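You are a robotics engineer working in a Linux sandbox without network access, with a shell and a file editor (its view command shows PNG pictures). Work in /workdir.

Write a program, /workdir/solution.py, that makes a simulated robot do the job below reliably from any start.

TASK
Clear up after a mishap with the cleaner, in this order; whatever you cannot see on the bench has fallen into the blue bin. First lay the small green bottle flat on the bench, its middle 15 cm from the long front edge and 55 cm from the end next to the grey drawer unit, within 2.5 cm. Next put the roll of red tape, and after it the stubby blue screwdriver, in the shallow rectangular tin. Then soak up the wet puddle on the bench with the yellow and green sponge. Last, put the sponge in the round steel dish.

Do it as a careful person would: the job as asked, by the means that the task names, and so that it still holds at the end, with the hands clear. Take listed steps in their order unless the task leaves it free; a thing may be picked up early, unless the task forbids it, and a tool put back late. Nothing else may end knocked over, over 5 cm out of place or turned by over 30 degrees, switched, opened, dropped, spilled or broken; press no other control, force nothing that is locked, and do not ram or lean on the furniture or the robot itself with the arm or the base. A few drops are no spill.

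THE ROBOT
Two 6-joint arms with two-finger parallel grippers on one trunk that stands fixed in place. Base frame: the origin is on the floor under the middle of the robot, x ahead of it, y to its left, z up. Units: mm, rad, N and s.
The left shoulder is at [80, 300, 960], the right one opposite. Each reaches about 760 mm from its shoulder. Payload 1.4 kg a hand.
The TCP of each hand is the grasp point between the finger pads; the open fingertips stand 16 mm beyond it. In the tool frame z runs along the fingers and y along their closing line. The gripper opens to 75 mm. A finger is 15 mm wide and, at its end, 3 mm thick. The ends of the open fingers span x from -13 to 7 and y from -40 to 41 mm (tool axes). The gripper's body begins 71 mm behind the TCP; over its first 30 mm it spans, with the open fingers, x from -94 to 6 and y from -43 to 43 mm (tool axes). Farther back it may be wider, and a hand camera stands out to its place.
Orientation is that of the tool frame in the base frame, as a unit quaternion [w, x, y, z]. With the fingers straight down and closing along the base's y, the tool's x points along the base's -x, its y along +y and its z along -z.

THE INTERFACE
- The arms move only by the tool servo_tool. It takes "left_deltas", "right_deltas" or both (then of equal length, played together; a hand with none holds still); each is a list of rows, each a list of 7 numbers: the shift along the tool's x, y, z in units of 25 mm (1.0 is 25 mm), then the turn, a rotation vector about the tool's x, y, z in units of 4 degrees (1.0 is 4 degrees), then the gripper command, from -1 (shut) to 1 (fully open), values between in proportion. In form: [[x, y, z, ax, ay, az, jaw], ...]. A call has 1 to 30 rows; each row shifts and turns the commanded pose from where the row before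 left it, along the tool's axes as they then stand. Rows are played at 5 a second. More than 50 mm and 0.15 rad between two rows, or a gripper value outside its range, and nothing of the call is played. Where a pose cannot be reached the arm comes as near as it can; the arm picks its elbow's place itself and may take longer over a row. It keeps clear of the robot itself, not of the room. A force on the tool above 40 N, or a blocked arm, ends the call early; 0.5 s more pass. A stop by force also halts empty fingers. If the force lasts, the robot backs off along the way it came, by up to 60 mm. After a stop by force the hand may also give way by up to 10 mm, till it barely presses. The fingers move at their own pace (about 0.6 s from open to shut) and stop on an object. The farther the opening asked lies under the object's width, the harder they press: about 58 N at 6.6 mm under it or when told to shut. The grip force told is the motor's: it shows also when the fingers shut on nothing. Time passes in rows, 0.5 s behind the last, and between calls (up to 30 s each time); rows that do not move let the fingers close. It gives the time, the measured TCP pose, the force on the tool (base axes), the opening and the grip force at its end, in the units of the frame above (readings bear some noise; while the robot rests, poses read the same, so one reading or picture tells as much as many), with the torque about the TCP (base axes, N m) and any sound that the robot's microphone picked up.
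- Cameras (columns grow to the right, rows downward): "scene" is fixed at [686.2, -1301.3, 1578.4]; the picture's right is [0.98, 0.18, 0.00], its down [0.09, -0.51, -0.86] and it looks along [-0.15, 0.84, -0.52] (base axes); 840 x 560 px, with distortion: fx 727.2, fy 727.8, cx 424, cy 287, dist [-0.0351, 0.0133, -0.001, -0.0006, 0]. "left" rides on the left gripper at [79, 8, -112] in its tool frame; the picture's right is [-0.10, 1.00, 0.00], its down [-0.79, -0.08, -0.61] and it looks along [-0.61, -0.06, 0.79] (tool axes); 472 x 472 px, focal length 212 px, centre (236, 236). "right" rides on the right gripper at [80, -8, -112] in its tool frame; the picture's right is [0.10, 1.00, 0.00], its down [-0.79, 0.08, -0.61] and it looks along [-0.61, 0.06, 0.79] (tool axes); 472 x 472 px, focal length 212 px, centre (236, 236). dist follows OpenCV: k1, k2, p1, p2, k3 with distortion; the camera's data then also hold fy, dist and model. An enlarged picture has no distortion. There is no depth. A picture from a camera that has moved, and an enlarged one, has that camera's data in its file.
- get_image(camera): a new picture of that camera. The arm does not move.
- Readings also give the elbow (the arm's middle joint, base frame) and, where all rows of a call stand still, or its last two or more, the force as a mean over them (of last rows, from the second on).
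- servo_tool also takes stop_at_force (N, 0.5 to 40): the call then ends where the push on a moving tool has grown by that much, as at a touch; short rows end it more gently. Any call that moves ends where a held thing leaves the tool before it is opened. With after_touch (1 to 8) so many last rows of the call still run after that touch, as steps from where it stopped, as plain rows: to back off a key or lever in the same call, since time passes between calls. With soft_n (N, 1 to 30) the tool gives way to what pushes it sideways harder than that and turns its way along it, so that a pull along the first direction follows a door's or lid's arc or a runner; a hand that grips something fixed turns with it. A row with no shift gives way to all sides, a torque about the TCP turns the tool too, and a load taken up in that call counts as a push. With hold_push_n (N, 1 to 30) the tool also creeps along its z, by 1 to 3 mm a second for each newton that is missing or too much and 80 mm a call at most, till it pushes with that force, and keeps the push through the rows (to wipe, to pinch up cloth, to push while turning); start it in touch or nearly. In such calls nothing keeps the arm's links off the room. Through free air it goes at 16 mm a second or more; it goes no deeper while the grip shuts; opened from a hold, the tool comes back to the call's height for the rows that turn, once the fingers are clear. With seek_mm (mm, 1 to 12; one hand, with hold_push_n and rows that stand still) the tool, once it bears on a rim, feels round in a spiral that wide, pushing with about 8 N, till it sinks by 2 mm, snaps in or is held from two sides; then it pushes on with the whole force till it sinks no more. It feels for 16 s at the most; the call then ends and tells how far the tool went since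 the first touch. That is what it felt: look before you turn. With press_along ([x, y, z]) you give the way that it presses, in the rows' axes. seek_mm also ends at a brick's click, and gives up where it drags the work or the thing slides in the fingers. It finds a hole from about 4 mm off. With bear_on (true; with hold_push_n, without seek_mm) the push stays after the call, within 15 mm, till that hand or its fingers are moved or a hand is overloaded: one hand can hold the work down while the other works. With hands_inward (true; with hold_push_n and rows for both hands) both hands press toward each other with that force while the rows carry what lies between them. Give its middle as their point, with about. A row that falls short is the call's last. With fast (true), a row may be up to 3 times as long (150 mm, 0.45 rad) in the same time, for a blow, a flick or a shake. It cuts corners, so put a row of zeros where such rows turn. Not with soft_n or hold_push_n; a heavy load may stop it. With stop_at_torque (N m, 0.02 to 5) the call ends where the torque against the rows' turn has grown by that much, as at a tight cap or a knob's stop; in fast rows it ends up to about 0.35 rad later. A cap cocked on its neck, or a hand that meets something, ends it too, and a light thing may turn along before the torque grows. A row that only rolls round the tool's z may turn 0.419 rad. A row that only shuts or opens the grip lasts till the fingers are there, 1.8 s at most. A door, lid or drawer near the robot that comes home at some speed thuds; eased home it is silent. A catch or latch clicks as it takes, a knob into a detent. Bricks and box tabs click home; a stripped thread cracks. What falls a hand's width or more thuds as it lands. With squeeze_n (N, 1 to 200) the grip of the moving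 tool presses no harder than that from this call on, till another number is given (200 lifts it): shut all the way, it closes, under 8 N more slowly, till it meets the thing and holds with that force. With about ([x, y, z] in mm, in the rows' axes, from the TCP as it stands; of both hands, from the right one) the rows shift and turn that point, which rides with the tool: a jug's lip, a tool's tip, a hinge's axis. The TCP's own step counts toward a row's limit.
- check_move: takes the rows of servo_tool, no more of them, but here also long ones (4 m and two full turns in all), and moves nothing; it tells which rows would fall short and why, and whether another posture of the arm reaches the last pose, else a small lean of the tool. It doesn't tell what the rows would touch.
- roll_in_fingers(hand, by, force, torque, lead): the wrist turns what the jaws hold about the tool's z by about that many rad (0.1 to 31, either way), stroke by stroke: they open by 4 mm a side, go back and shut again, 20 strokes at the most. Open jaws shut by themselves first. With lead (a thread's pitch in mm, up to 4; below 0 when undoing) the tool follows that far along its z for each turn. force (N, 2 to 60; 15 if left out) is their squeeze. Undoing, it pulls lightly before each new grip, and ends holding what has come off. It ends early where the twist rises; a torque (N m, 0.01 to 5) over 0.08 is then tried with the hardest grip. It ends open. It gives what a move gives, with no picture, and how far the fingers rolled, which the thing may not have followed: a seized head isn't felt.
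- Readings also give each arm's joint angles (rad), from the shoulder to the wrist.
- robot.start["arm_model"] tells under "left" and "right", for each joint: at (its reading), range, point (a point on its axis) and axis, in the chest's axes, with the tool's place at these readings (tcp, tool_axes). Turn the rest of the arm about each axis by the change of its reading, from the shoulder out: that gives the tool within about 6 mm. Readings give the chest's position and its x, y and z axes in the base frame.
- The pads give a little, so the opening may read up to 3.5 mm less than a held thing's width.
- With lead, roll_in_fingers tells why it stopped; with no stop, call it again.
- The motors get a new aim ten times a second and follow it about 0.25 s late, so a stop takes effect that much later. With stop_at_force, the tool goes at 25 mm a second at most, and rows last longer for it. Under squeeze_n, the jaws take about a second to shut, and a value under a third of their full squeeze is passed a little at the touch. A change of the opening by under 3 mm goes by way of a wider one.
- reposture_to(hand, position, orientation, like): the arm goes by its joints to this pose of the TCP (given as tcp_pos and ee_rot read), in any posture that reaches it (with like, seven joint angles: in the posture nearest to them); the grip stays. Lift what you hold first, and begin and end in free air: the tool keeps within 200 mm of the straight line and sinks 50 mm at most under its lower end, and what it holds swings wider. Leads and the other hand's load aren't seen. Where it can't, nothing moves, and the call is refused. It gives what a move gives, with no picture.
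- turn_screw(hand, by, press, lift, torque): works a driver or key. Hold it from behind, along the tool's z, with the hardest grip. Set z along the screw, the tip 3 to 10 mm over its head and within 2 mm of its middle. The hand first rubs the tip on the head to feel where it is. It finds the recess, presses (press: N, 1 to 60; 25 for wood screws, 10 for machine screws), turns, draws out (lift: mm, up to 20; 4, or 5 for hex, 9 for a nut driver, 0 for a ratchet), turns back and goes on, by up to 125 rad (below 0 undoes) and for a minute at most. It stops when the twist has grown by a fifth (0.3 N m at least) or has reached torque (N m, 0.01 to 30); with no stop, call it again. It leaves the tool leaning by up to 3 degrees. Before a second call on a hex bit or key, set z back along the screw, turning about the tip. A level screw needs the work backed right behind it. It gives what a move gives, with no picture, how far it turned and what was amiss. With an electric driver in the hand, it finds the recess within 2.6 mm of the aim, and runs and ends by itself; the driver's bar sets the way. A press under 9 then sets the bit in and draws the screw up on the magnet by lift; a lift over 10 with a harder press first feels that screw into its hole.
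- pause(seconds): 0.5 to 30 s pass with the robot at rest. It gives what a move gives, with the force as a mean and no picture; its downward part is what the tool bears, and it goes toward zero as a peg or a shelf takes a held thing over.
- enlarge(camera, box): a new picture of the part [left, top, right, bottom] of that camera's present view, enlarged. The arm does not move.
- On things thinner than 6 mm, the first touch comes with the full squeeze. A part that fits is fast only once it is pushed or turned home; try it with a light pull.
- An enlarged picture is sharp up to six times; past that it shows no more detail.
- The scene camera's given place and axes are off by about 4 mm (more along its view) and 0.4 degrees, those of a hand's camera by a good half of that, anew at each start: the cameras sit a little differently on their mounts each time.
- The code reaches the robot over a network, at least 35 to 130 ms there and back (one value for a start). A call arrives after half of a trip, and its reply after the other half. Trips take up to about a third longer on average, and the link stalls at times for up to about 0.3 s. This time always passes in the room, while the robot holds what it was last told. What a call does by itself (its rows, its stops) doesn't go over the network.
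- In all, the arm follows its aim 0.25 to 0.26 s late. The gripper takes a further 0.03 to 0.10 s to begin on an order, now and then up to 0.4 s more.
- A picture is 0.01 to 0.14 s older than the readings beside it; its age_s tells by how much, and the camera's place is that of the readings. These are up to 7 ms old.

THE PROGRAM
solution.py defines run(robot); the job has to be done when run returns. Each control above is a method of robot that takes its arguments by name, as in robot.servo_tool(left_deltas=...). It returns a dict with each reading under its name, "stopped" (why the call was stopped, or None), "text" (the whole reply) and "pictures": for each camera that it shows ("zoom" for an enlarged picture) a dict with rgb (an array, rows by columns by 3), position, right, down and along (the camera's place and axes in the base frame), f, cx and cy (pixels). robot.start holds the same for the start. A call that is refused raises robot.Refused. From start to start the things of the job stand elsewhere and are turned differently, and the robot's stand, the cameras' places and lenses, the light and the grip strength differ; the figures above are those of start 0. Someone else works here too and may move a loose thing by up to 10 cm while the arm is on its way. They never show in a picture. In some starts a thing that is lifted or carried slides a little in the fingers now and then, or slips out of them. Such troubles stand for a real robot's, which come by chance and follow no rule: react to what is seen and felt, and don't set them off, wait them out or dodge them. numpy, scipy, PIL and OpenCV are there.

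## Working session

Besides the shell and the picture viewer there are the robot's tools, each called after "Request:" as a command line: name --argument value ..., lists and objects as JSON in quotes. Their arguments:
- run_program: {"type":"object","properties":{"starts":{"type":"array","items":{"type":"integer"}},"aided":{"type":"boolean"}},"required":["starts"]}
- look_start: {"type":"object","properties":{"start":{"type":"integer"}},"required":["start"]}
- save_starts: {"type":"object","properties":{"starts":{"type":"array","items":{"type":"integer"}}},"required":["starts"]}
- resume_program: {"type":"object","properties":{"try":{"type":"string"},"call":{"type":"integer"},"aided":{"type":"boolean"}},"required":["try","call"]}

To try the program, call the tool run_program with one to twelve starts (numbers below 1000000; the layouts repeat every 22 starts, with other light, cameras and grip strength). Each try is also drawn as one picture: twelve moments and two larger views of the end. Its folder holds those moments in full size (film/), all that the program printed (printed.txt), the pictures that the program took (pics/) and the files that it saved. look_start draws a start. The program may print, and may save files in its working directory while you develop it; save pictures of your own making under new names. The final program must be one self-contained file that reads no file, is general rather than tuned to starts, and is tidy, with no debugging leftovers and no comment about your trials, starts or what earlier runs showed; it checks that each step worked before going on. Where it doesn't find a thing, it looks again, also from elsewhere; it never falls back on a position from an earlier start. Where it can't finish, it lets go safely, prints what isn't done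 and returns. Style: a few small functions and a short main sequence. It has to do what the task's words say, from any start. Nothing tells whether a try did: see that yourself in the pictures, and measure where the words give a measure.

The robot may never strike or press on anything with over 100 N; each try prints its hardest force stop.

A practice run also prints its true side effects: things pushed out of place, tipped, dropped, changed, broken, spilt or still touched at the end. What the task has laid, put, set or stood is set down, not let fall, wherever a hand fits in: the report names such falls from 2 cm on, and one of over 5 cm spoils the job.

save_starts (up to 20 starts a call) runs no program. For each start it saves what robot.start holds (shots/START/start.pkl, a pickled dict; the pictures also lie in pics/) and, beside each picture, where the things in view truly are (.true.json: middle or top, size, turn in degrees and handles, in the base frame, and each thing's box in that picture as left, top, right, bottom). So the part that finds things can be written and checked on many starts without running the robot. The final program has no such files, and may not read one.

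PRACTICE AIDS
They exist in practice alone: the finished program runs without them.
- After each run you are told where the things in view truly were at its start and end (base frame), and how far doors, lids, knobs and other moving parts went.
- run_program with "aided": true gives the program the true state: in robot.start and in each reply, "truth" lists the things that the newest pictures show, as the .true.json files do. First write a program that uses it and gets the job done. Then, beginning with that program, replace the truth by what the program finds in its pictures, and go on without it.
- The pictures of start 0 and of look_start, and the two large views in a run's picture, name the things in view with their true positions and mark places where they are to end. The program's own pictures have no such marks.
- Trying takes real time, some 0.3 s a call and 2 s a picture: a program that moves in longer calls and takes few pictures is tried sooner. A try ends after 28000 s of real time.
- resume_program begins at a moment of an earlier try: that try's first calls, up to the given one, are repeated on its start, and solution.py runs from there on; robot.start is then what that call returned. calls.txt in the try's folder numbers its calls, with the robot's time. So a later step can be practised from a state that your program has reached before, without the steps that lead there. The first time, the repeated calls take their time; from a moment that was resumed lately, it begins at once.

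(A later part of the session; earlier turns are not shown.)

```bash
cd /workdir && cat p1_see.py
```

```text
"""Clear the bench: lay the bottle down, tin the tape and the screwdriver, wipe the puddle.

The arms' readings are some degrees off, so every hand picture is first tied to the earlier
ones by the speckle of the bench top. Things are then found by matching their outlines in
top-down views, and grips are chosen for reach and clearance. Units: mm and degrees.
"""
from contextlib import suppress
from dataclasses import dataclass
from itertools import combinations, product

import cv2
import numpy as np
from scipy.optimize import least_squares
from scipy.spatial import ConvexHull
from scipy.spatial.distance import cdist
from scipy.spatial.transform import Rotation

BENCH_Z = 760.0
GOAL_FROM_FRONT, GOAL_FROM_END = 150.0, 550.0
TAPE_CORNER = np.array([28.5, 11.5, 0])  # the tape's middle when it lies in a corner of the tin
UP = np.array([0, 0, 1.0])

VIEWS = []  # the pictures that are tied to each other, those of the survey first
EDGES = []  # (inward normal, offset) of the bench's front edge and of its end by the drawers


class Setback(Exception):
    """A step went wrong and may be tried again."""


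class Unfinished(Exception):
    """The job can't go on."""


# ---------------------------------------------------------------- the things

def ring(radius, z, n=24):
    a = np.linspace(0, 2 * np.pi, n, endpoint=False)
    return np.c_[radius * np.cos(a), radius * np.sin(a), np.full(n, z)]


def oblong(length, width, corner, z):
    arc = ring(corner, z) @ turn(7.5).T
    return arc + np.sign(arc) * [length / 2 - corner, width / 2 - corner, 0]


def rod(height, *sections):
    """Points of a round body that lies along x, from its (x, radius) sections."""
    return np.vstack([ring(r, x)[:, ::-1] + [0, 0, height] for x, r in sections])


def turn(yaw):
    return Rotation.from_rotvec(np.multiply.outer(yaw, UP), degrees=True).as_matrix()


@dataclass(frozen=True)
class Grip:
    point: tuple    # between the pads, in the thing's frame; they close along its y
    width: float    # opening on the thing
    opening: float  # opening that goes round it
    short: float    # how far the TCP stays behind the point
    squeeze: float


@dataclass(eq=False)
class Form:
    """One way that a thing can lie."""
    parts: list   # (colour, corners of a convex part), painted in this order
    level: float  # height above its support of the plane in which it is matched
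    grips: tuple = ()


class Thing:
    def __init__(self, name, symmetry, sure, *forms):
        self.name, self.forms, self.form = name, forms, forms[0]
        self.symmetry = symmetry  # it looks the same after this turn; 0 if round
        self.sure = sure          # match score from which it counts as found
        self.pose = None          # (place of its foot, yaw) when last seen

    def placed(self, points, pose=None):
        foot, yaw = pose or self.pose
        return points @ turn(yaw).T + foot

    def local(self, points):
        return (points - self.pose[0]) @ turn(self.pose[1])

    @property
    def corners(self):
        return np.vstack([points for _, points in self.form.parts])


def slab(length, width, corner, height):
    return np.r_[oblong(length, width, corner, 0), oblong(length, width, corner, height)]


def screwdriver(rise):
    """The screwdriver with its shaft propped up by this angle."""
    tilt, heel = Rotation.from_euler("y", -rise, degrees=True), np.array([-10, 0, 0])
    parts = [("edge", (31, 4), (71, 4)), ("cobalt", (-24, 8), (-15, 16)), ("cobalt", (20, 13.5), (31, 13.5)),
             ("black", (-14, 17), (2, 17.5), (19, 13.5))]
    return Form([(colour, tilt.apply(rod(16.5, *sections) - heel) + heel) for colour, *sections in parts],
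                16.5, (Grip((2, 0, 16.5), 35, 47, 7, 30),))


BIN = Thing("blue bin", 180, 0.35, Form([("blue", slab(240, 200, 12, 85))], 85))
TIN = Thing("tin", 180, 0.26, Form([("steel", np.r_[oblong(125, 92, 12, 32), oblong(123, 90, 12, 3)]),
                                    ("rim", oblong(124, 91, 12, 32))], 32))
DISH = Thing("dish", 0, 0.22, Form([("sheen", ring(74, 42, 48)), ("rim", ring(74, 42, 48))], 42))
BOTTLE = Thing("bottle", 360, 0.35, Form([("green", rod(22, (-56, 22), (20, 22), (42, 12))),
                                          ("white", rod(22, (44, 13), (60, 13)))], 22,
                                         tuple(Grip((x, 0, 22), 44, 62, 4, 30) for x in (-10, 5))))
TAPE = Thing("tape", 0, 0.35, Form([("red", np.r_[ring(31, 0), ring(31, 19)]), (None, ring(21, 19))], 19,
                                   (Grip((0, 24, 9.5), 14, 32, 10, 30),)))
DRIVER = Thing("screwdriver", 360, 0.4, screwdriver(0), screwdriver(14))
SPONGE = Thing("sponge", 180, 0.52,
               Form([("foam", slab(90, 60, 6, 32))], 32, tuple(Grip((x, 0, 16), 48, 75, 5, 11) for x in (-15, 0, 15))),
               Form([("foam", slab(90, 32, 6, 62))], 40, (Grip((0, 0, 36), 26, 60, 5, 11),)))
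VESSELS = BIN, TIN, DISH
THINGS = *VESSELS, SPONGE, BOTTLE, TAPE, DRIVER


def inset(points):
    """How far points lie inside the edges of the bench."""
    return np.min([points @ normal - offset for normal, offset in EDGES], 0)


def inside(vessel, xy, margin=0):
    outline = vessel.placed(vessel.corners)[:, :2].astype(np.float32)
    return cv2.pointPolygonTest(cv2.convexHull(outline), tuple(map(float, xy[:2])), True) > margin


def support_z(xy):
    """Height of the bench, or of the floor of the vessel that stands at xy."""
    for vessel, floor in ((BIN, 4), (TIN, 2), (DISH, 12)):
        if vessel.pose and inside(vessel, xy):
            return BENCH_Z + floor
    return BENCH_Z


# ---------------------------------------------------------------- pictures

def ramp(value, off, on):
    return np.clip((value - off) / (on - off), 0, 1)


def colour_maps(rgb, bench):
    """How well each pixel fits each named colour (0 to 1), judged against the bench's colour."""
    r, g, b = np.log((cv2.GaussianBlur(rgb, (0, 0), 0.7) + 3) / bench).transpose(2, 0, 1)
    light, rg, bg = (r + g + b) / 3, r - g, b - g
    plain = ramp(np.maximum(abs(rg), abs(bg)), 0.24, 0.15)
    green = ramp(-rg, 0.17, 0.33) * ramp(-bg, 0.04, 0.16)
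    yellow = ramp(-bg, 0.3, 0.5) * ramp(rg, 0.42, 0.3)
    metal = ramp(light, -2.0, -1.5) * plain
    sheen = ramp(cv2.GaussianBlur(rg + bg, (0, 0), 1), 0.01, 0.05) * metal
    edge = ramp(np.hypot(cv2.Sobel(light, -1, 1, 0), cv2.Sobel(light, -1, 0, 1)), 0.15, 0.6)
    return {"green": green, "foam": np.maximum(green, yellow), "edge": edge, "rim": edge,
            "red": ramp(rg, 0.45, 0.8) * ramp(bg, -0.4, -0.25),
            "blue": ramp(b - r, 0.12, 0.3) * ramp(bg, 0.03, 0.12),
            "cobalt": ramp(bg, 0.38, 0.5),
            "white": ramp(light, -0.6, -0.3) * ramp(bg, 0.0, 0.05) * plain,
            "black": ramp(light, -0.85, -1.1) * plain,
            "sheen": sheen, "steel": np.maximum(sheen, ramp(light, -0.3, -0.6) * metal),
            "bench": ramp(light, -0.7, -0.5) * plain, "light": light, "cool": b - r}


def grid(centre, half, step, z):
    """A square of points at height z; columns run along x, rows along y."""
    ticks = np.arange(-round(half / step), round(half / step) + 1) * step
    x, y = np.meshgrid(ticks + centre[0], ticks + centre[1])
    return np.dstack([x, y, np.full_like(x, z)])


class View:
    """A hand picture, and the error (shift, turn about the TCP) of the pose read with it."""

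    def __init__(self, picture, tcp, in_the_way, effects, error):
        self.picture, self.tcp, self.effects, self.error = picture, tcp, effects, error
        self.axes = np.array([picture["right"], picture["down"], picture["along"]])
        self.centre = np.array([picture["cx"], picture["cy"]]) - 0.5
        rgb = picture["rgb"].astype(np.float32)
        self.free = np.ones(rgb.shape[:2], np.float32)
        for body in in_the_way:
            outline = self.project(body, np.zeros(6)).clip(-3000, 3000).astype(np.int32)
            cv2.fillConvexPoly(self.free, cv2.convexHull(outline), 0)
        self.free = cv2.erode(self.free, np.ones((9, 9)))
        pixels = rgb[self.free > 0]
        low, high = np.percentile(pixels.min(1), [80, 97])
        bench = np.median(pixels[(pixels.min(1) >= low) & (pixels.min(1) <= high)], 0)
        self.maps = colour_maps(rgb, bench)

    def frame(self, error=None):
        error = self.error if error is None else error
        twist = cv2.Rodrigues(np.radians(error[3:]))[0]
        return self.tcp + error[:3] + twist @ (self.picture["position"] - self.tcp), self.axes @ twist.T

    def project(self, points, error=None):
        eye, axes = self.frame(error)
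        q = (points - eye) @ axes.T
        return q[..., :2] / np.maximum(q[..., 2:], 1) * self.picture["f"] + self.centre

    def on_bench(self, pixels, error=None):
        eye, axes = self.frame(error)
        rays = np.c_[(pixels - self.centre) / self.picture["f"], np.ones(len(pixels))] @ axes
        return eye + rays * (BENCH_Z - eye[2]) / np.minimum(rays[:, 2:], -0.01)

    def top_down(self, points, *colours):
        """Which of the points are in plain sight, and the named colour maps there."""
        pixels = self.project(points).astype(np.float32)
        images = [self.free] + [self.maps[c] for c in colours]
        return [cv2.remap(image, pixels, None, cv2.INTER_LINEAR) for image in images]

    def find_marks(self, step=1.5):
        """SIFT features of the bench's speckle, taken from a top-down view."""
        eye, _ = self.frame()
        half = min(2.2 * (eye[2] - BENCH_Z), 480)
        points = grid(eye, half, step, BENCH_Z)
        free, bench, light = self.top_down(points, "bench", "light")
        usable = (free * bench > 0.9) & (np.linalg.norm(points[..., :2] - eye[:2], axis=2) < half)
        usable = cv2.erode((usable & (not EDGES or inset(points) > 5)).astype(np.uint8), np.ones((5, 5)))
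        speckle = np.clip(128 + 900.0 * usable * (light - local_mean(light, usable, 10 / step)), 0, 255)
        sift = cv2.SIFT_create(1500, contrastThreshold=0.02)
        keys = list({k.pt: k for k in sift.detect(speckle.astype(np.uint8), usable)}.values())
        for key in keys:
            key.angle = 0
        keys, self.descriptors = sift.compute(speckle.astype(np.uint8), keys)
        self.marks = self.project(np.array([(*k.pt, 0) for k in keys]).reshape(-1, 3) * step + points[0, 0])


def local_mean(image, weight, sigma):
    weight = weight.astype(np.float32)
    return cv2.GaussianBlur(image * weight, (0, 0), sigma) / (cv2.GaussianBlur(weight, (0, 0), sigma) + 1e-4)


def common_marks(view, others, most=120):
    """Links (other view, view, pixels there, pixels here) by bench marks that fit one plane."""
    here, pairs = view.on_bench(view.marks)[:, :2], []
    for k, other in enumerate(others):
        if min(len(view.marks), len(other.marks)) >= 12:
            there = other.on_bench(other.marks)[:, :2]
            near = (cdist(there, here) < 70).astype(np.uint8)
            rivals = cv2.BFMatcher().knnMatch(other.descriptors, view.descriptors, 2, mask=near)
            pairs += [(k, m[0].queryIdx, m[0].trainIdx, *there[m[0].queryIdx]) for m in rivals
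                      if len(m) == 2 and m[0].distance < 0.8 * m[1].distance]
    if len(pairs) < 12:
        return []
    pairs, there = np.array(pairs)[:, :3].astype(int), np.array(pairs)[:, 3:]
    _, fits = cv2.findHomography(there, here[pairs[:, 2]], cv2.RANSAC, 2.0)
    if fits is None or len(set(pairs[fits.ravel() > 0, 2])) < 12:
        return []
    which, theirs, mine = np.random.default_rng(0).permutation(pairs[fits.ravel() > 0])[:most].T
    return [(others[k], view, others[k].marks[theirs[which == k]], view.marks[mine[which == k]])
            for k in set(which)]


def align(views, links, shift_sd, turn_sd):
    """Adjust the errors of these views till the linked marks agree."""
    expected = np.array([view.error for view in views])

    def misfit(change):
        change = change.reshape(-1, 6)
        for view, error in zip(views, expected + change):
            view.error = error
        gaps = [(b.project(a.on_bench(in_a)) - in_b).ravel() for a, b, in_a, in_b in links]
        return np.concatenate([(change / np.repeat([shift_sd, turn_sd], 3)).ravel()]
                              + [gap / (1 + gap ** 2) ** 0.25 for gap in gaps])

    misfit(least_squares(misfit, np.zeros(expected.size), max_nfev=20).x)


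# ---------------------------------------------------------------- finding things

def template(thing, pose, eye, step):
    """Weights for each colour: plus along the inside of the outline seen from eye, minus outside."""
    middle = pose[0] + thing.form.level * UP
    outlines = []
    for colour, points in thing.form.parts:
        rays = thing.placed(points, pose) - eye
        flat = eye + rays * (middle[2] - eye[2]) / np.minimum(rays[:, 2:], -20) - middle
        outlines.append((colour, flat[:, :2].clip(-250, 250) / step))
    half = int(max(abs(outline).max() for _, outline in outlines) + 8 / step)
    masks = {colour: np.zeros((2 * half + 1,) * 2, np.uint8) for colour, _ in outlines if colour}
    for colour, outline in outlines:
        hull = cv2.convexHull(((outline + half) * 16).astype(np.int32))
        if colour == "rim":
            cv2.polylines(masks[colour], [hull], True, 1, max(1, round(2 / step)), shift=4)
        else:
            for name, mask in masks.items():
                cv2.fillConvexPoly(mask, hull, int(name == colour), shift=4)
    weights = []
    for mask in masks.values():
        inner = (mask > 0) & (cv2.distanceTransform(mask, cv2.DIST_L2, 3) <= 9 / step)
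        outer = (mask == 0) & (cv2.distanceTransform(1 - mask, cv2.DIST_L2, 3) <= 6.5 / step)
        weights.append((inner / max(inner.sum(), 1) - outer / outer.sum()).astype(np.float32) / 2)
    return weights


def best_match(view, thing, centre, radius, yaws, step):
    """Score (up to 1) and pose of the best match on the bench within radius of centre."""
    foot = np.array([centre[0], centre[1], BENCH_Z if thing in VESSELS else support_z(centre)])
    stencils = [template(thing, (foot, yaw), view.frame()[0], step) for yaw in yaws]
    margin, reach = max(len(s[0]) for s in stencils) // 2, round(radius / step)
    points = grid(foot, (margin + reach) * step, step, foot[2] + thing.form.level)
    free, *maps = view.top_down(points, *dict.fromkeys(colour for colour, _ in thing.form.parts if colour))
    votes, on_bench = [free * (2 * m - 1) for m in maps], inset(points[margin:-margin, margin:-margin]) > 0
    results = []
    for yaw, stencil in zip(yaws, stencils):
        cut = slice(margin - len(stencil[0]) // 2, len(free) - margin + len(stencil[0]) // 2)
        fits = [cv2.matchTemplate(vote[cut, cut], weights, cv2.TM_CCORR) for vote, weights in zip(votes, stencil)]
        _, score, _, at = cv2.minMaxLoc(np.prod(np.clip(fits, 0.03, 1), 0) ** (1 / len(fits)) * on_bench)
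        results.append((score, (foot + np.append(np.array(at) - reach, 0) * step, yaw)))
    return max(results, key=lambda result: result[0])


def refine(view, thing, foot, yaw):
    """The best match close to a pose."""
    spread = np.arange(-3, 4) if thing.symmetry else np.zeros(1)
    for radius, yaw_step, step in ((30, 5, 2), (6, 1.5, 1)):
        score, (foot, yaw) = best_match(view, thing, foot, radius, yaw + yaw_step * spread, step)
    return score, (foot, yaw)


def spot(thing, views, centre, radius, strictness=1.0):
    """Search views for a thing and note its pose; tells whether it was found."""
    yaws = np.arange(0, thing.symmetry or 1, 10) + (thing.pose[1] - thing.symmetry / 2 if thing.pose else 0)
    bar = thing.sure * strictness
    matches = [(bar, thing.pose, thing.form)]
    for thing.form, view in product(thing.forms, views):
        score, pose = refine(view, thing, *best_match(view, thing, centre, radius, yaws, 3)[1])
        matches.append((score if thing.form is thing.forms[0] else 0.9 * score, pose, thing.form))
    score, thing.pose, thing.form = max(matches, key=lambda match: match[0])
    note("spots", thing, matches[1:])
    return score > bar


def confirm(thing, view):
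    """Renew a thing's pose from close by, trusting a slanting view less along its line of sight."""
    score, (foot, yaw) = refine(view, thing, *thing.pose)
    note("confirm", thing, score, (foot, yaw))
    shift, sight = foot - thing.pose[0], foot + thing.form.level * UP - view.frame()[0]
    if score < thing.sure * 0.4 or np.linalg.norm(shift) > 20 or abs(yaw - thing.pose[1]) > 14:
        raise Setback(f"the {thing.name} is not where it was")
    slant = sight * [1, 1, 0] / np.linalg.norm(sight)
    thing.pose = foot - slant * (shift @ slant), yaw


def find_edge(inward):
    """Normal and offset of the long line, about square to inward, where the bright top begins."""
    points, rise, seen = grid([550, 0], 800, 2, BENCH_Z)[:, 250:550], 0, 0
    for view in VIEWS:
        (free_a, outer), (free_b, inner) = (view.top_down(points + side * inward, "light") for side in (-3, 3))
        rise, seen = rise + free_a * free_b * np.clip(inner - outer, -0.3, 0.3), seen + free_a * free_b
    lines = []
    for normal in (turn(angle) @ inward for angle in ([0] if EDGES else np.arange(-5, 5, 0.25))):
        sums = np.bincount((points @ normal / 2 + 1000.5).astype(int).ravel(), (rise / np.maximum(seen, 1)).ravel())
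        lines.append((sums.max(), normal, (sums.argmax() - 1000) * 2))
    strength, normal, offset = max(lines, key=lambda line: line[0])
    if strength < 20:
        raise Unfinished("an edge of the bench is not to be seen")
    return normal, offset


def wetness(views, points):
    """How much darker and bluer than its surroundings the bare bench looks; a puddle gives about 1."""
    bare = inset(points) > 6
    for vessel in VESSELS:
        bare &= np.linalg.norm(points - vessel.pose[0], axis=2) > np.hypot(*vessel.corners.T[:2]).max() + 10
    total, seen = 0, 0
    for view in views:
        free, bench, *maps = view.top_down(points, "bench", "cool", "light")
        usable = cv2.erode((bare & (free * bench > 0.9)).astype(np.uint8), np.ones((5, 5)))
        cool, light = (local_mean(m, usable, 1.5) - local_mean(m, usable, 25) for m in maps)
        total, seen = total + usable * np.minimum(cool - 0.3 * light, 2 * cool) / 0.07, seen + usable
    return np.where(seen > 0, total / np.maximum(seen, 1), np.nan)


def find_puddle(views):
    """Points, 2 mm apart, of the largest wet patch in reach; None if there is none."""
    points = grid([450, 0], 700, 2, BENCH_Z)[:, 250:480]
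    wet = cv2.morphologyEx((wetness(views, points) > 0.45).astype(np.uint8), cv2.MORPH_OPEN, np.ones((5, 5)))
    _, labels = cv2.connectedComponents(wet)
    sizes = np.bincount(labels.ravel(), wet.ravel())
    return points[labels == sizes.argmax()] if sizes.max() > 200 else None
```

```bash
cd /workdir && cat p2_move.py
```

```text
# ---------------------------------------------------------------- the arms

DOWN = np.diag([-1.0, 1.0, -1.0])
TRAVEL_Z = BENCH_Z + 140
WIDE_OPEN = 75
FRICTION_LAG = np.array([0.2, 0.7, 0, 0.3, 0.15, 0.3, 0.25])  # degrees, shoulder to wrist
OFFSET_SD = np.array([0.5, 0.5, 0.01, 0.7, 2, 2, 2, 4, 4, 4, 0.7, 0.7, 0.7])  # of each joint, and of the whole pose


def attitude(yaw, tilt=(0, 0)):
    """Tool axes: fingers down and closing along y, turned by yaw, tipped by a rotation vector."""
    return Rotation.from_rotvec([*tilt, 0], degrees=True).as_matrix() @ turn(yaw) @ DOWN


def yaw_and_tilt(axes):
    """The inverse of attitude, as one array."""
    fingers = axes[:, 2]
    tilt = np.array([fingers[1], -fingers[0]]) / max(np.hypot(*fingers[:2]), 1e-9)
    tilt *= np.degrees(np.arccos(np.clip(-fingers[2], -1, 1)))
    level = axes.T @ attitude(0, tilt)
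    return np.array([np.degrees(np.arctan2(level[1, 0], level[0, 0])), *tilt])


def box(*spans):
    return np.array(list(product(*spans)), float)


def hand_bodies(opening):
    """Convex outlines of the two fingers, the gripper's body and the camera, in the tool frame."""
    finger = np.array([[7, 0, 16], [-10, 0, 16], [7, 3, 16], [-10, 3, 16], [8, 0, -60], [8, 28, -58],
                       [-88, 0, -60], [-88, 24, -60]]) + [0, opening / 2, 0]
    body = np.r_[box((-94, 6), (-43, 43), [-62]), box((-94, 6), (-55, 55), (-100, -190))]
    camera = np.r_[box((64, 96), (-24, 24), (-96, -128)), box([6], (-12, 12), (-108, -135))]
    return [finger, finger * [1, -1, 1], body, camera]


class Arm:
    """One arm. Poses are (tcp, axes) in the frame that the aligned pictures agree on."""

    def __init__(self, robot, side):
        self.robot, self.side, self.reading = robot, side, robot.start
        self.shoulder = np.array([60, 300 if side == "left" else -300, 960])
        self.views = []  # those of its views whose error is known
        self.offsets = np.zeros(len(OFFSET_SD))
        self.lead = np.zeros(7)
        self.opening = WIDE_OPEN
        self.hold, self.load = None, []  # what it holds, and that thing's outline in the tool frame

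    def read(self, name):
        return np.array(self.reading[f"{self.side}_{name}"], float)

    def read_pose(self):
        return self.read("tcp_pos"), Rotation.from_quat(np.roll(self.read("ee_rot"), -1)).as_matrix()

    def bearing(self, point):
        return np.degrees(np.arctan2(point[1] - self.shoulder[1], point[0] - self.shoulder[0]))

    def effects(self):
        """How each of the offsets shifts and turns the tool where it now stands."""
        return np.c_[np.kron(np.eye(2), self.read_pose()[1]) @ self.jacobian(self.read("joint angles")), np.eye(6)]

    def calibrate(self):
        """Fit the offsets to the errors of all its views, and to the last one exactly."""
        weights = np.repeat([0.5, 3], 3)
        matrix = np.vstack([view.effects * weights[:, None] for view in self.views] + [np.diag(1 / OFFSET_SD)])
        errors = np.concatenate([view.error * weights for view in self.views] + [0 * OFFSET_SD])
        self.offsets = np.linalg.lstsq(matrix, errors, rcond=None)[0]
        self.offsets[-6:] += self.views[-1].error - self.views[-1].effects @ self.offsets

    def error(self, tcp):
        """Shift and turn from a pose as read near tcp to the true one; they swing round with the arm."""
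        swing = turn(self.bearing(tcp) - self.bearing(self.read("tcp_pos")))
        return (self.effects() @ self.offsets).reshape(2, 3) @ swing.T

    def pose(self):
        tcp, axes = self.read_pose()
        shift, twist = self.error(tcp)
        return tcp + shift, Rotation.from_rotvec(twist, degrees=True).as_matrix() @ axes

    def as_read(self, tcp, axes):
        shift, twist = self.error(tcp.reshape(-1, 3).mean(0))
        return tcp - shift, Rotation.from_rotvec(-twist, degrees=True).as_matrix() @ axes

    def spare_reach(self, tcp, axes):
        """Margins, in mm or degrees, to the limits of the arm's stretch and of the wrist's roll."""
        tcp, axes = self.as_read(tcp, axes)
        wrist = tcp + axes @ [-44, 0, -166.4] - self.shoulder
        radius = np.hypot(wrist[..., 0], wrist[..., 1])
        outward = wrist * [1, 1, 0] / radius[..., None]
        lean = np.arctan2((axes[..., 2] * outward).sum(-1), -axes[..., 2, 2])
        out, up = radius - 20 - 74 * np.sin(lean), wrist[..., 2] + 74 * np.cos(lean)
        span = np.hypot(out, up)
        forearm = np.arctan2(up, out) - np.arccos(np.clip((span ** 2 - 6192) / (504 * span), -1, 1))
        across = np.cross([0, 0, 1], outward)
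        roll = np.arctan2((axes[..., 0] * across).sum(-1), (axes[..., 1] * across).sum(-1))
        return np.min([503 - span, span - 200, -3 * np.degrees(forearm - lean) - 6], 0), 114 - abs(np.degrees(roll))

    def within_reach(self, tcp, axes):
        """These axes, leant outward as little as needed to reach tcp."""
        leans = np.arange(0, 60, 0.5)[:, None] * turn(self.bearing(tcp) - 90)[:, 0]
        choices = Rotation.from_rotvec(leans, degrees=True).as_matrix() @ axes
        return choices[np.minimum(self.spare_reach(tcp, choices)[0], 0).argmax()]

    def jacobian(self, joints):
        """How the tool shifts and turns, in its own axes, for one degree of each joint."""
        model = {name: np.array(value) for name, value in self.robot.start["arm_model"][self.side].items()}
        tcp, axes, columns = model["tcp"], model["tool_axes"].T, []
        for point, axis, angle in reversed(list(zip(model["point"], model["axis"], joints - model["at"]))):
            columns.insert(0, np.r_[np.radians(np.cross(axis, tcp - point)) @ axes, axis @ axes])
            spin = Rotation.from_rotvec(axis * angle).as_matrix()
            tcp, axes = point + spin @ (tcp - point), spin @ axes
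        return np.array(columns).T

    def step(self, here, there):
        """The shift and turn from one pose to another, in the tool's axes as they are read."""
        here, there = self.as_read(*here), self.as_read(*there)
        swing = Rotation.from_matrix(here[1].T @ there[1]).as_rotvec(degrees=True)
        return np.r_[(there[0] - here[0]) @ here[1], swing]

    def play(self, steps, damping=0.01, **options):
        """Run steps, leading each joint by its friction."""
        joints, rows = self.read("joint angles"), []
        for step in steps:
            jacobian = self.jacobian(joints)
            motion = np.linalg.solve(jacobian.T @ jacobian + damping * np.eye(7), jacobian.T @ step)
            lead = np.clip(self.lead + 5 * motion, -FRICTION_LAG, FRICTION_LAG)
            row = jacobian @ (motion + lead - self.lead) / [25, 25, 25, 4, 4, 4]
            rows.append([*row.tolist(), float(self.opening / WIDE_OPEN * 2 - 1)])
            joints, self.lead = joints + np.radians(motion), lead
        for first in range(0, len(rows), 30):
            self.reading = self.robot.servo_tool(**{f"{self.side}_deltas": rows[first:first + 30]}, **options)
            if self.reading["stopped"]:
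                raise Setback(f"the {self.side} arm was stopped: {self.reading['stopped']}")

    def move(self, tcp, axes, stride=25):
        """Go along a straight line, leaning outward where the reach demands it."""
        here, steps = self.pose(), []
        start, end = np.r_[here[0], yaw_and_tilt(here[1])], np.r_[tcp, yaw_and_tilt(axes)]
        count = int(max(np.linalg.norm((end - start)[:3]) / stride, np.linalg.norm((end - start)[3:]) / 4)) + 1
        for way in np.linspace(start, end, count + 1)[1:]:
            there = way[:3], self.within_reach(way[:3], attitude(way[3], way[4:]))
            step = self.step(here, there)
            pieces = int(np.linalg.norm(step[3:]) / 6) + 1
            steps += [step / pieces] * pieces
            here = there
        self.play(steps)
        note("move", self, tcp, axes)

    def settle(self, tcp, axes, stride=15):
        """Move, then trim what is left over, unless the hand already bears on something."""
        self.move(tcp, axes, stride)
        for _ in range(4):
            left = self.pose()[0] - tcp
            if np.linalg.norm(left / [2, 2, 3]) < 1 or (left[2] > 0 and self.read("ft_force")[2] > 4.5):
                break
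            self.play([self.step(self.pose(), (tcp, self.within_reach(tcp, axes))) / 2] * 2, damping=1.0)
            note("trim", self, tcp, axes)

    def lower(self, tcp, axes, allowed):
        self.settle(tcp, axes, 8)
        if self.pose()[0][2] > tcp[2] + allowed:
            raise Setback(f"something is under the {self.side} hand")

    def rise(self):
        tcp, axes = self.pose()
        if tcp[2] < TRAVEL_Z - 80:
            self.move(tcp + 35 * UP, axes, 8)
        if tcp[2] < TRAVEL_Z - 10:
            self.move(np.array([*tcp[:2], TRAVEL_Z]), axes, 15)

    def travel(self, tcp, axes):
        """Cross the bench above everything on it, to tcp or to the place over it."""
        self.rise()
        self.move(np.array([*tcp[:2], max(tcp[2], TRAVEL_Z)]), axes)

    def press(self, force, rows):
        """Creep straight down till the hand bears on something with this force."""
        self.play([np.zeros(6)] * rows, hold_push_n=force, press_along=(-self.pose()[1][2]).tolist())
        note("press", self, *self.pose())

    def set_jaws(self, opening, **options):
        self.opening = opening
        self.play([np.zeros(6)] * 3, **options)
        note("jaws", self, *self.pose())

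    def check_hold(self):
        if abs(self.read("opening") / self.hold.grip.width - 1) > 0.6:
            tcp, thing = self.pose()[0], self.hold.thing
            thing.pose = np.array([*tcp[:2], support_z(tcp)]), thing.pose[1]
            self.let_go()
            raise Setback(f"the {thing.name} is not in the hand")

    def let_go(self):
        self.set_jaws(self.hold.grip.opening)
        self.hold, self.load = None, []
        self.rise()

    def recover(self, setback):
        """Lift the hand clear, and open it if it has lost its load."""
        print(f"Trying again, because {setback}.")
        self.play([np.zeros(6)] * 3)
        if self.hold:
            with suppress(Setback):
                self.check_hold()
        self.rise()

    def give_up(self):
        """Set down what the hand holds, on the spot."""
        if self.hold:
            for _ in range(3):
                self.press(3, 20)
            self.let_go()
        self.rise()

    def view(self, with_load=False):
        picture = self.robot.get_image(camera=self.side)["pictures"][self.side]
        tcp, axes = self.read_pose()
        bodies = hand_bodies(self.read("opening"))[:3] + ([] if with_load else self.load)
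        return View(picture, tcp, [body @ axes.T + tcp for body in bodies], self.effects(), self.error(tcp).ravel())

    def look(self):
        """A new view; where it can be tied to the earlier ones, it tells the arm's error anew."""
        view = self.view()
        view.find_marks()
        nearest = sorted(VIEWS[6:], key=lambda other: np.linalg.norm(other.tcp - view.tcp))
        links = common_marks(view, VIEWS[:6] + nearest[:3])
        if links:
            moved = min(np.linalg.norm(view.picture["position"] - self.views[-1].picture["position"]), 200)
            align([view], links, 1 + 0.01 * moved, 0.2 + 0.002 * moved)
            VIEWS.append(view)
            self.views.append(view)
            self.calibrate()
        note("look", self, view, links)
        return view

    def go_above(self, point, height=180):
        """Put the camera where it has a good view of a point of the bench."""
        bearing, radius = self.bearing(point), np.linalg.norm((point - self.shoulder)[:2])
        tcp = self.shoulder * [1, 1, 0] + turn(bearing) @ [np.clip(radius, 330, 490), 0, BENCH_Z + height]
        self.travel(tcp, attitude(bearing, 8 * turn(bearing - 90)[:2, 0]))

    def lookout(self, bearing, radius=375):
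        return self.shoulder + turn(bearing) @ [radius, 0, 0]

    def search_points(self):
        return [self.lookout(bearing, radius) for radius in (490, 380) for bearing in (-32, -10, 12, 34)]

    def rest(self):
        self.go_above(self.lookout(np.sign(self.shoulder[1]) * 20), 220)
```

```bash
cd /workdir && cat p3_task.py
```

```text
# ---------------------------------------------------------------- choosing grips and places
# A spot is a row (x, y, z, yaw) for a thing's foot; a stance adds how the hand rolls about its x.

@dataclass
class Hold:
    thing: Thing
    grip: Grip
    flip: int   # 0 or 180: which way round the hand is
    pitch: int  # how far the hand leans, about the closing line
    shift: tuple = (0, 0, 0)  # how far the thing is seen to sit from where it was meant to

    def hand(self, stances):
        """The hand's pose for each stance."""
        yaw, roll = stances[..., 3], stances[..., 4]
        angles = np.stack([yaw + self.flip, roll, np.full_like(yaw, -self.pitch)], -1)
        axes = Rotation.from_euler("ZXY", angles, degrees=True).as_matrix() @ DOWN
        point = turn(yaw) @ np.subtract(self.grip.point, self.shift)
        return stances[..., :3] + point - self.grip.short * axes[..., 2], axes

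    def cost(self, arm, stances, obstacles):
        """For each stance, how near the hand comes to the arm's limits, to other things and to the floor."""
        tcp, axes = self.hand(stances)
        stretch, spin = arm.spare_reach(tcp, axes)
        bodies = hand_bodies(self.grip.opening)
        lowest = (np.vstack(bodies) @ axes[:, 2].T).min(0) + tcp[:, 2] - stances[:, 2]
        cost = (10 * np.exp(-stretch / 6) + 10 * np.exp(-spin / 3) + 4 * np.exp(-lowest / 3)
                + ((self.pitch - 22) / 25) ** 2 + (stances[:, 4] / 20) ** 2 + abs(self.grip.point[0]) / 10)
        able = cost < max(200, cost.min() * 2)
        near = obstacles[np.linalg.norm(obstacles - tcp.mean(0), axis=1) < 170 + np.ptp(tcp, axis=0).max()]
        cost[able] += 20 * np.exp(-gaps(bodies, tcp[able], axes[able], near) / 5)
        return cost

    def best_stance(self, arm, spots, costs, rolls, obstacles):
        """Cost and stance of the best of the spots, for the thing and the hand together."""
        stances = np.c_[np.repeat(spots, len(rolls), 0), np.tile(rolls, len(spots))]
        costs = np.repeat(costs, len(rolls)) + self.cost(arm, stances, obstacles)
        return costs.min(), stances[costs.argmin()]


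def gaps(bodies, origins, axes, obstacles):
    """For each pose, the least distance from convex bodies to obstacle points; below 0 if they overlap."""
    local = ((obstacles - origins[:, None]) @ axes).astype(np.float32)
    hulls = (np.unique(ConvexHull(body).equations.round(3), axis=0).astype(np.float32) for body in bodies)
    return np.min([(local @ hull[:, :-1].T + hull[:, -1]).max(2).min(1, initial=99) for hull in hulls], 0)


def walls(but, drops=(0, 14, 35, 60)):
    """Points round the top of each thing that stands about, and down its sides."""
    points = []
    for thing in (thing for thing in THINGS if thing.pose and thing is not but):
        for part in (thing.placed(part) for _, part in thing.form.parts):
            hull = np.array([(*p[:2], part[:, 2].max()) for p in part[ConvexHull(part[:, :2]).vertices]])
            points += [np.linspace(a, b, int(np.linalg.norm(b - a) / 7) + 1, endpoint=False) - drop * UP
                       for a, b in zip(hull, np.roll(hull, -1, 0)) for drop in drops]
    points = np.vstack(points)
    points = points[np.unique((points / 5).round(), axis=0, return_index=True)[1]]
    return points[points[:, 2] > BENCH_Z]


def spots_round(pose, xs, ys, yaws):
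    """Spots on a grid in the frame of a pose."""
    local = box(xs, ys, [0], yaws)
    return np.c_[local[:, :3] @ turn(pose[1]).T + [*pose[0][:2], support_z(pose[0])], local[:, 3] + pose[1]]


@dataclass
class Errand:
    """A thing, the arm that moves it, and where it is to go."""
    arm: Arm
    thing: Thing
    spots: callable       # gives the spots that would do
    vessel: Thing = None
    avoid: tuple = ()     # arrays of further points to keep it off
    misses: int = 0       # picks in a row that went wrong

    def roomy_spots(self):
        """The spots, with a cost for how tight they are; on the bench, the best few of each yaw."""
        spots = self.spots()
        if self.vessel:
            return spots, np.zeros(len(spots))
        obstacles = np.vstack([walls(self.thing, [0]), *self.avoid])[:, :2]
        near = obstacles[cdist(obstacles, spots[:, :2]).min(1) < 110]
        room = gaps([self.thing.corners[:, :2]], spots[:, :2], turn(spots[:, 3])[:, :2, :2], near)
        by_yaw = [np.flatnonzero(spots[:, 3] == yaw) for yaw in np.unique(spots[:, 3])]
        best = np.concatenate([group[room[group].argsort()[-6:]] for group in by_yaw])
        return spots[best], 20 * np.exp(-room[best] / 15)

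    def plan(self, holds):
        """Of (cost, stance at the pick, hold) in rising order, the best with a stance at the place added."""
        places, obstacles, best = self.roomy_spots(), walls(self.thing), (np.inf,)
        for pick_cost, pick, hold in holds:
            if pick_cost < best[0]:
                rolls = range(-24, 25, 6) if self.thing.symmetry == 360 else [0]
                cost, place = hold.best_stance(self.arm, *places, rolls, obstacles)
                best = min(best, (pick_cost + cost, pick, hold, place), key=lambda plan: plan[0])
        note("plan", self, best)
        return best[1:]

    def place(self):
        """The best stance for the thing as it is held."""
        return self.plan([(0, None, self.arm.hold)])[2]


def ways_to_pick(arm, thing):
    """(cost, stance, hold) for each hold, the best first."""
    spots = spots_round(thing.pose, [0], [0], [0] if thing.symmetry else range(0, 360, 10))
    holds = [Hold(thing, *choice) for choice in product(thing.form.grips, (0, 180), range(0, 56, 5))]
    choices = spots, np.zeros(len(spots)), range(-27, 28, 3), walls(thing)
    return sorted([(*hold.best_stance(arm, *choices), hold) for hold in holds], key=lambda way: way[0])


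# ---------------------------------------------------------------- looking, picking and placing

def tie_survey():
    pairs = [(a, b) for a, b in combinations(VIEWS, 2) if np.linalg.norm(a.tcp - b.tcp) < 450]
    for view in VIEWS:
        view.find_marks()
    links = [link for a, b in pairs for link in common_marks(b, [a], 60)]
    for view in VIEWS:
        view.error = np.zeros(6)
    align(VIEWS, links, 4, 3)


def survey(left, right):
    """Look over the whole bench, tie the views together and find its edges and what stands on it."""
    for arm, bearings in ((right, (30, 0, -32)), (left, (-30, 0, 32))):
        for bearing in bearings:
            arm.go_above(arm.lookout(bearing), 230)
            arm.views.append(arm.view())
    VIEWS[:] = right.views + left.views
    tie_survey()
    EDGES.append(find_edge(np.array([1.0, 0, 0])))
    EDGES.append(find_edge(turn(-90) @ EDGES[0][0]))
    tie_survey()
    left.calibrate()
    right.calibrate()
    for thing, arm, views in ((BIN, right, VIEWS[:3]), (TIN, right, VIEWS[:3]),
                              (DISH, left, VIEWS[3:]), (SPONGE, left, [VIEWS[0], *VIEWS[3:]])):
        if not spot(thing, views, arm.lookout(0, 400), 330):
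            find(arm, thing)


def find(arm, thing):
    """Look where a thing was, then in the bin, then all round; also renew the poses of its neighbours."""
    last_seen = thing.pose and thing.pose[0]
    for point in [pose[0] for pose in (thing.pose, BIN.pose) if pose] + arm.search_points():
        arm.go_above(point)
        view = arm.look()
        if spot(thing, [view], point, 150) or (point is last_seen and spot(thing, [view], point, 15, 0.45)):
            for other in THINGS:
                foot = (other.pose or BIN.pose or thing.pose)[0]
                if other is not thing and not arm.hold and np.linalg.norm(foot - thing.pose[0]) < 150:
                    spot(other, [view], foot, 110)
            return
    raise Unfinished(f"the {thing.name} is nowhere to be seen")


def pick_up(errand):
    """Come down on the thing, looking twice on the way, grip it and lift it. After a miss, aim a little aside."""
    arm, thing = errand.arm, errand.thing
    stance, hold, _ = errand.plan(ways_to_pick(arm, thing))
    arm.set_jaws(hold.grip.opening)
    arm.travel(*hold.hand(stance))
    for height in (45, 25):
        stance = follow(thing, arm.look(), stance)
        tcp, axes = hold.hand(stance)
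        tcp += (0, 4, -4)[errand.misses % 3] * axes[:, 1]
        arm.settle(tcp + height * (UP - axes[2, 1] * axes[:, 1]), axes)
    errand.misses += 1
    arm.lower(tcp, axes, 9)
    arm.set_jaws(0, squeeze_n=hold.grip.squeeze)
    arm.hold, arm.load = hold, [(thing.placed(thing.corners) - tcp) @ axes]
    arm.check_hold()
    errand.misses = 0
    arm.rise()
    arm.check_hold()


def follow(thing, view, stance):
    """The stance, moved along with a thing as a new view shows it."""
    foot, yaw = thing.pose
    confirm(thing, view)
    return np.r_[thing.placed((stance[:3] - foot) @ turn(yaw)), stance[3] + thing.pose[1] - yaw, stance[4]]


def see_how_held(arm, stance):
    """A ring swivels as the jaws shut on its wall: see where it sits, as if it were down already."""
    hold, (tcp, axes), (goal, goal_axes) = arm.hold, arm.read_pose(), arm.hold.hand(stance)
    view, matches = arm.view(with_load=True), []
    for sunk in (-4, 0, 4):
        view.error = np.r_[goal + sunk * UP - tcp, Rotation.from_matrix(goal_axes @ axes.T).as_rotvec(degrees=True)]
        matches.append(refine(view, hold.thing, stance[:3], 0))
    score, (foot, _) = max(matches, key=lambda match: match[0])
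    if score > hold.thing.sure:
        hold.shift += (foot - stance[:3]) * [1, 1, 0] @ turn(stance[3])
    note("held", [(round(m[0], 2), ((m[1][0] - stance[:3]) @ turn(stance[3]))[:2]) for m in matches])


def set_down(errand, allowed):
    """Lower the held thing clear of a vessel's walls, slide it home, and let go if it is low enough."""
    arm, vessel, way_in = errand.arm, errand.vessel, np.zeros(3)
    if vessel:
        find(arm, vessel)
    stance = errand.place()
    tcp, axes = arm.hold.hand(stance)
    arm.travel(tcp, axes)
    arm.look()
    arm.settle(tcp + 60 * UP, axes)
    view = arm.look()
    if vessel:
        stance = follow(vessel, view, stance)
        way_in[:2] = turn(vessel.pose[1])[:2, :2] @ np.clip(-vessel.local(stance[:3])[:2], -9, 9)
    if not errand.thing.symmetry:
        see_how_held(arm, stance)
    arm.check_hold()
    tcp, axes = arm.hold.hand(stance)
    arm.settle(tcp + way_in + 45 * UP, axes)
    arm.settle(tcp + way_in + 16 * UP, axes, 8)
    if np.linalg.norm(way_in) > 5:
        arm.settle(tcp - way_in / 3 + 16 * UP, axes, 4)
    arm.lower(tcp - way_in / 3 - 3 * UP, axes, allowed)
    arm.let_go()
    errand.thing.pose = stance[:3], stance[3]


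def run_errand(errand, arrived):
    """Pick and place till a look from above shows the thing in place; it grows less fussy with each go."""
    arm, placed, blocked = errand.arm, 0, 0
    for _ in range(10):
        try:
            if not arm.hold:
                find(arm, errand.thing)
                if arrived(placed):
                    return
                pick_up(errand)
            set_down(errand, 12 + 5 * blocked)
            placed += 1
        except Setback as setback:
            arm.recover(setback)
            blocked += bool(arm.hold)
    raise Unfinished(f"the {errand.thing.name} could not be put in its place")


# ---------------------------------------------------------------- the job

def bottle_goal():
    """Where the bottle's middle is to lie, and the yaw of the bench."""
    (front, front_offset), (end, end_offset) = EDGES
    point = front * (front_offset + GOAL_FROM_FRONT) + end * (end_offset + GOAL_FROM_END) + BENCH_Z * UP
    return point, np.degrees(np.arctan2(front[1], front[0]))


def off_goal(thing):
    return np.linalg.norm(thing.pose[0] - bottle_goal()[0])


def look_for_puddle(arms):
    puddle = find_puddle(VIEWS)
    for arm, point in [(arm, point) for arm in arms for point in arm.search_points()]:
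        if puddle is None:
            arm.go_above(point)
            puddle = find_puddle([arm.look()])
    if puddle is None:
        raise Unfinished("the puddle is nowhere to be seen")
    note("puddle", puddle)
    return puddle


def clear_sponge_away(arm, puddle):
    """A sponge that lies where the bottle is to go waits on a free part of the bench."""
    spots = spots_round(bottle_goal(), (-60, -30, 0), range(200, 481, 20), range(0, 360, 15))
    run_errand(Errand(arm, SPONGE, lambda: spots, avoid=(puddle[::10],)), lambda _: off_goal(SPONGE) > 170)
    arm.rest()


def lay_bottle(arm, puddle):
    spots = spots_round(bottle_goal(), [0], [0], range(0, 360, 5))
    run_errand(Errand(arm, BOTTLE, lambda: spots, avoid=(puddle[::10],)),
               lambda placed: off_goal(BOTTLE) < min(9 + 3 * placed, 20))


def driver_spots(corners):
    """Spots with the handle in one of these corners of the tin and the shaft toward its other end."""
    return np.vstack([spots_round(TIN.pose, [35 * x], [17 * y], 90 + 90 * x + x * y * np.arange(-10, 41, 10))
                      for x, y in corners])


def tin_tape(arm):
    """The screwdriver fits only with the tape right in the corner across from its handle."""
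    if not DRIVER.pose:
        find(arm, DRIVER)
    handle = Errand(arm, DRIVER, lambda: driver_spots(box((-1, 1), (-1, 1))), TIN).plan(ways_to_pick(arm, DRIVER))[2]
    x, y, _ = -np.sign(TIN.local(handle[:3])) * TAPE_CORNER
    run_errand(Errand(arm, TAPE, lambda: spots_round(TIN.pose, [x], [y], range(0, 360, 10)), TIN),
               lambda placed: (abs(TIN.local(TAPE.pose[0]) - [x, y, 2]) < min(5 * placed ** 3, 60)).all()
               and inside(TIN, TAPE.pose[0], 25))


def tin_driver(arm):
    corner = -np.sign(TIN.local(TAPE.pose[0])[:2])
    run_errand(Errand(arm, DRIVER, lambda: driver_spots([corner]), TIN), lambda _: inside(TIN, DRIVER.pose[0], 5))
    arm.rest()


def dab(errand, wet):
    """Press the held sponge down, spot by spot, so that its middle part covers all the wet points."""
    arm, stance, cover = errand.arm, errand.place(), 0.6 * SPONGE.corners.max(0)[:2]
    arm.travel(*arm.hold.hand(stance))
    arm.look()
    local = (wet @ turn(stance[3]))[:, :2]
    middle, spread = (local.max(0) + local.min(0)) / 2, np.maximum(np.ptp(local, axis=0) / 2 - cover, 0)
    for x, y in product(*map(np.linspace, middle - spread, middle + spread, np.ceil(spread / cover).astype(int) + 1)):
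        tcp, axes = arm.hold.hand(np.r_[turn(stance[3]) @ [x, y, BENCH_Z], stance[3:]])
        arm.settle(tcp + 18 * UP, axes)
        arm.press(5, 14)
        arm.check_hold()
        arm.move(arm.pose()[0] + 30 * UP, axes, 10)


def still_wet(arm, puddle):
    """The points of the puddle that don't look dry."""
    middle, views = puddle.mean(0), []
    for aside in (0, 150):
        arm.go_above(middle + turn(arm.bearing(middle)) @ [20, aside, 0], 170)
        views.append(arm.look())
    points = grid(middle, 150, 2, BENCH_Z)
    level = wetness(views, points)
    was_wet = cdist(points.reshape(-1, 3), puddle[::3]).min(1).reshape(level.shape) < 10
    wet = cv2.morphologyEx((was_wet & (level > 0.33)).astype(np.uint8), cv2.MORPH_OPEN, np.ones((3, 3)))
    note("wet", level, wet)
    return points[wet > 0]


def soak_up(arm, puddle):
    """Dab till the bench looks dry; the sponge stays in the hand."""
    spots = spots_round((puddle.mean(0), 0), [0], [0], range(0, 360, 10))
    errand, wet = Errand(arm, SPONGE, lambda: spots), puddle
    for _ in range(8):
        try:
            if not arm.hold:
                find(arm, SPONGE)
                pick_up(errand)
            dab(errand, wet)
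            wet = still_wet(arm, puddle)
            if len(wet) < 25:
                return
        except Setback as setback:
            arm.recover(setback)
    raise Unfinished("the bench stays wet")


def dish_sponge(arm):
    run_errand(Errand(arm, SPONGE, lambda: spots_round(DISH.pose, [0], [0], range(0, 360, 10)), DISH),
               lambda _: inside(DISH, SPONGE.pose[0], 45))
    arm.rest()


def check_bottle(arm, puddle):
    """A round bottle rolls at a touch, so look at it once more."""
    find(arm, BOTTLE)
    if off_goal(BOTTLE) > 20:
        lay_bottle(arm, puddle)
    arm.rest()


def run(robot):
    left, right = arms = Arm(robot, "left"), Arm(robot, "right")
    to_do = {"clear the bottle's place": lambda: clear_sponge_away(left, puddle),
             "lay the bottle flat": lambda: lay_bottle(right, puddle),
             "put the tape in the tin": lambda: tin_tape(right),
             "put the screwdriver in the tin": lambda: tin_driver(right),
             "soak up the puddle": lambda: soak_up(left, puddle),
             "put the sponge in the dish": lambda: dish_sponge(left),
             "check the bottle": lambda: check_bottle(right, puddle)}
    try:
        survey(left, right)
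        puddle = look_for_puddle(arms)
        for name in list(to_do):
            to_do[name]()
            del to_do[name]
    except (Setback, Unfinished, robot.Refused) as trouble:
        print(f"Stopped, because {trouble}. Not done: {', '.join(to_do)}.")
        for arm in arms:
            with suppress(Setback, robot.Refused):
                arm.give_up()
```

```bash
cd /workdir && ls -la runs/013_start20 && cat runs/013_start20/printed.txt | tail -20; tail -12 runs/013_start20/calls.txt; for d in runs/013_*; do echo $d; tail -1 $d/dev.txt; tail -1 $d/calls.txt; ls -la $d/log.pkl; done; free -m
```

```text
total 1484
drwxr-xr-x  4 agent agent    4096 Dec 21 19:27 .
drwxr-xr-x 39 agent agent    4096 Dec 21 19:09 ..
-rw-r--r--  1 agent agent    4293 Jan  1  1970 calls.txt
drwxr-xr-x  2 agent agent    4096 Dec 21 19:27 film
-rw-r--r--  1 agent agent 1441119 Jan  1  1970 film.png
drwxr-xr-x  2 agent agent    4096 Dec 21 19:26 pics
-rw-r--r--  1 agent agent       0 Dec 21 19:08 printed.txt
-rw-r--r--  1 agent agent   51405 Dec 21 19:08 solution.py
185 315.3 s servo_tool
186 315.3 s get_image
187 316.8 s servo_tool
188 318.2 s servo_tool
189 319.4 s servo_tool
190 320.3 s servo_tool
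191 321.3 s servo_tool
192 322.7 s servo_tool
193 324.3 s servo_tool
194 326.1 s servo_tool
195 331.1 s servo_tool
196 331.2 s get_image
runs/013_start0
241 cpu 74
241 393.2 s servo_tool
-rw-r--r-- 1 agent agent 36551134 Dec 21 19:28 runs/013_start0/log.pkl
runs/013_start16
222 cpu 70
222 355.8 s servo_tool
-rw-r--r-- 1 agent agent 33133866 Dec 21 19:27 runs/013_start16/log.pkl
runs/013_start20
196 331.2 s get_image
runs/013_start22
266 cpu 80
266 461.0 s servo_tool
-rw-r--r-- 1 agent agent 40010157 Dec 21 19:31 runs/013_start22/log.pkl
runs/013_start7
232 cpu 88
232 409.3 s servo_tool
-rw-r--r-- 1 agent agent 37181626 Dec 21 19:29 runs/013_start7/log.pkl
runs/013_start9
197 cpu 73
197 363.8 s servo_tool
-rw-r--r-- 1 agent agent 33023846 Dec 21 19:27 runs/013_start9/log.pkl
               total        used        free      shared  buff/cache   available
Mem:            3987         346        3441          13         419        3641
Swap:              0           0           0
ls: cannot access 'runs/013_start20/log.pkl': No such file or directory
```

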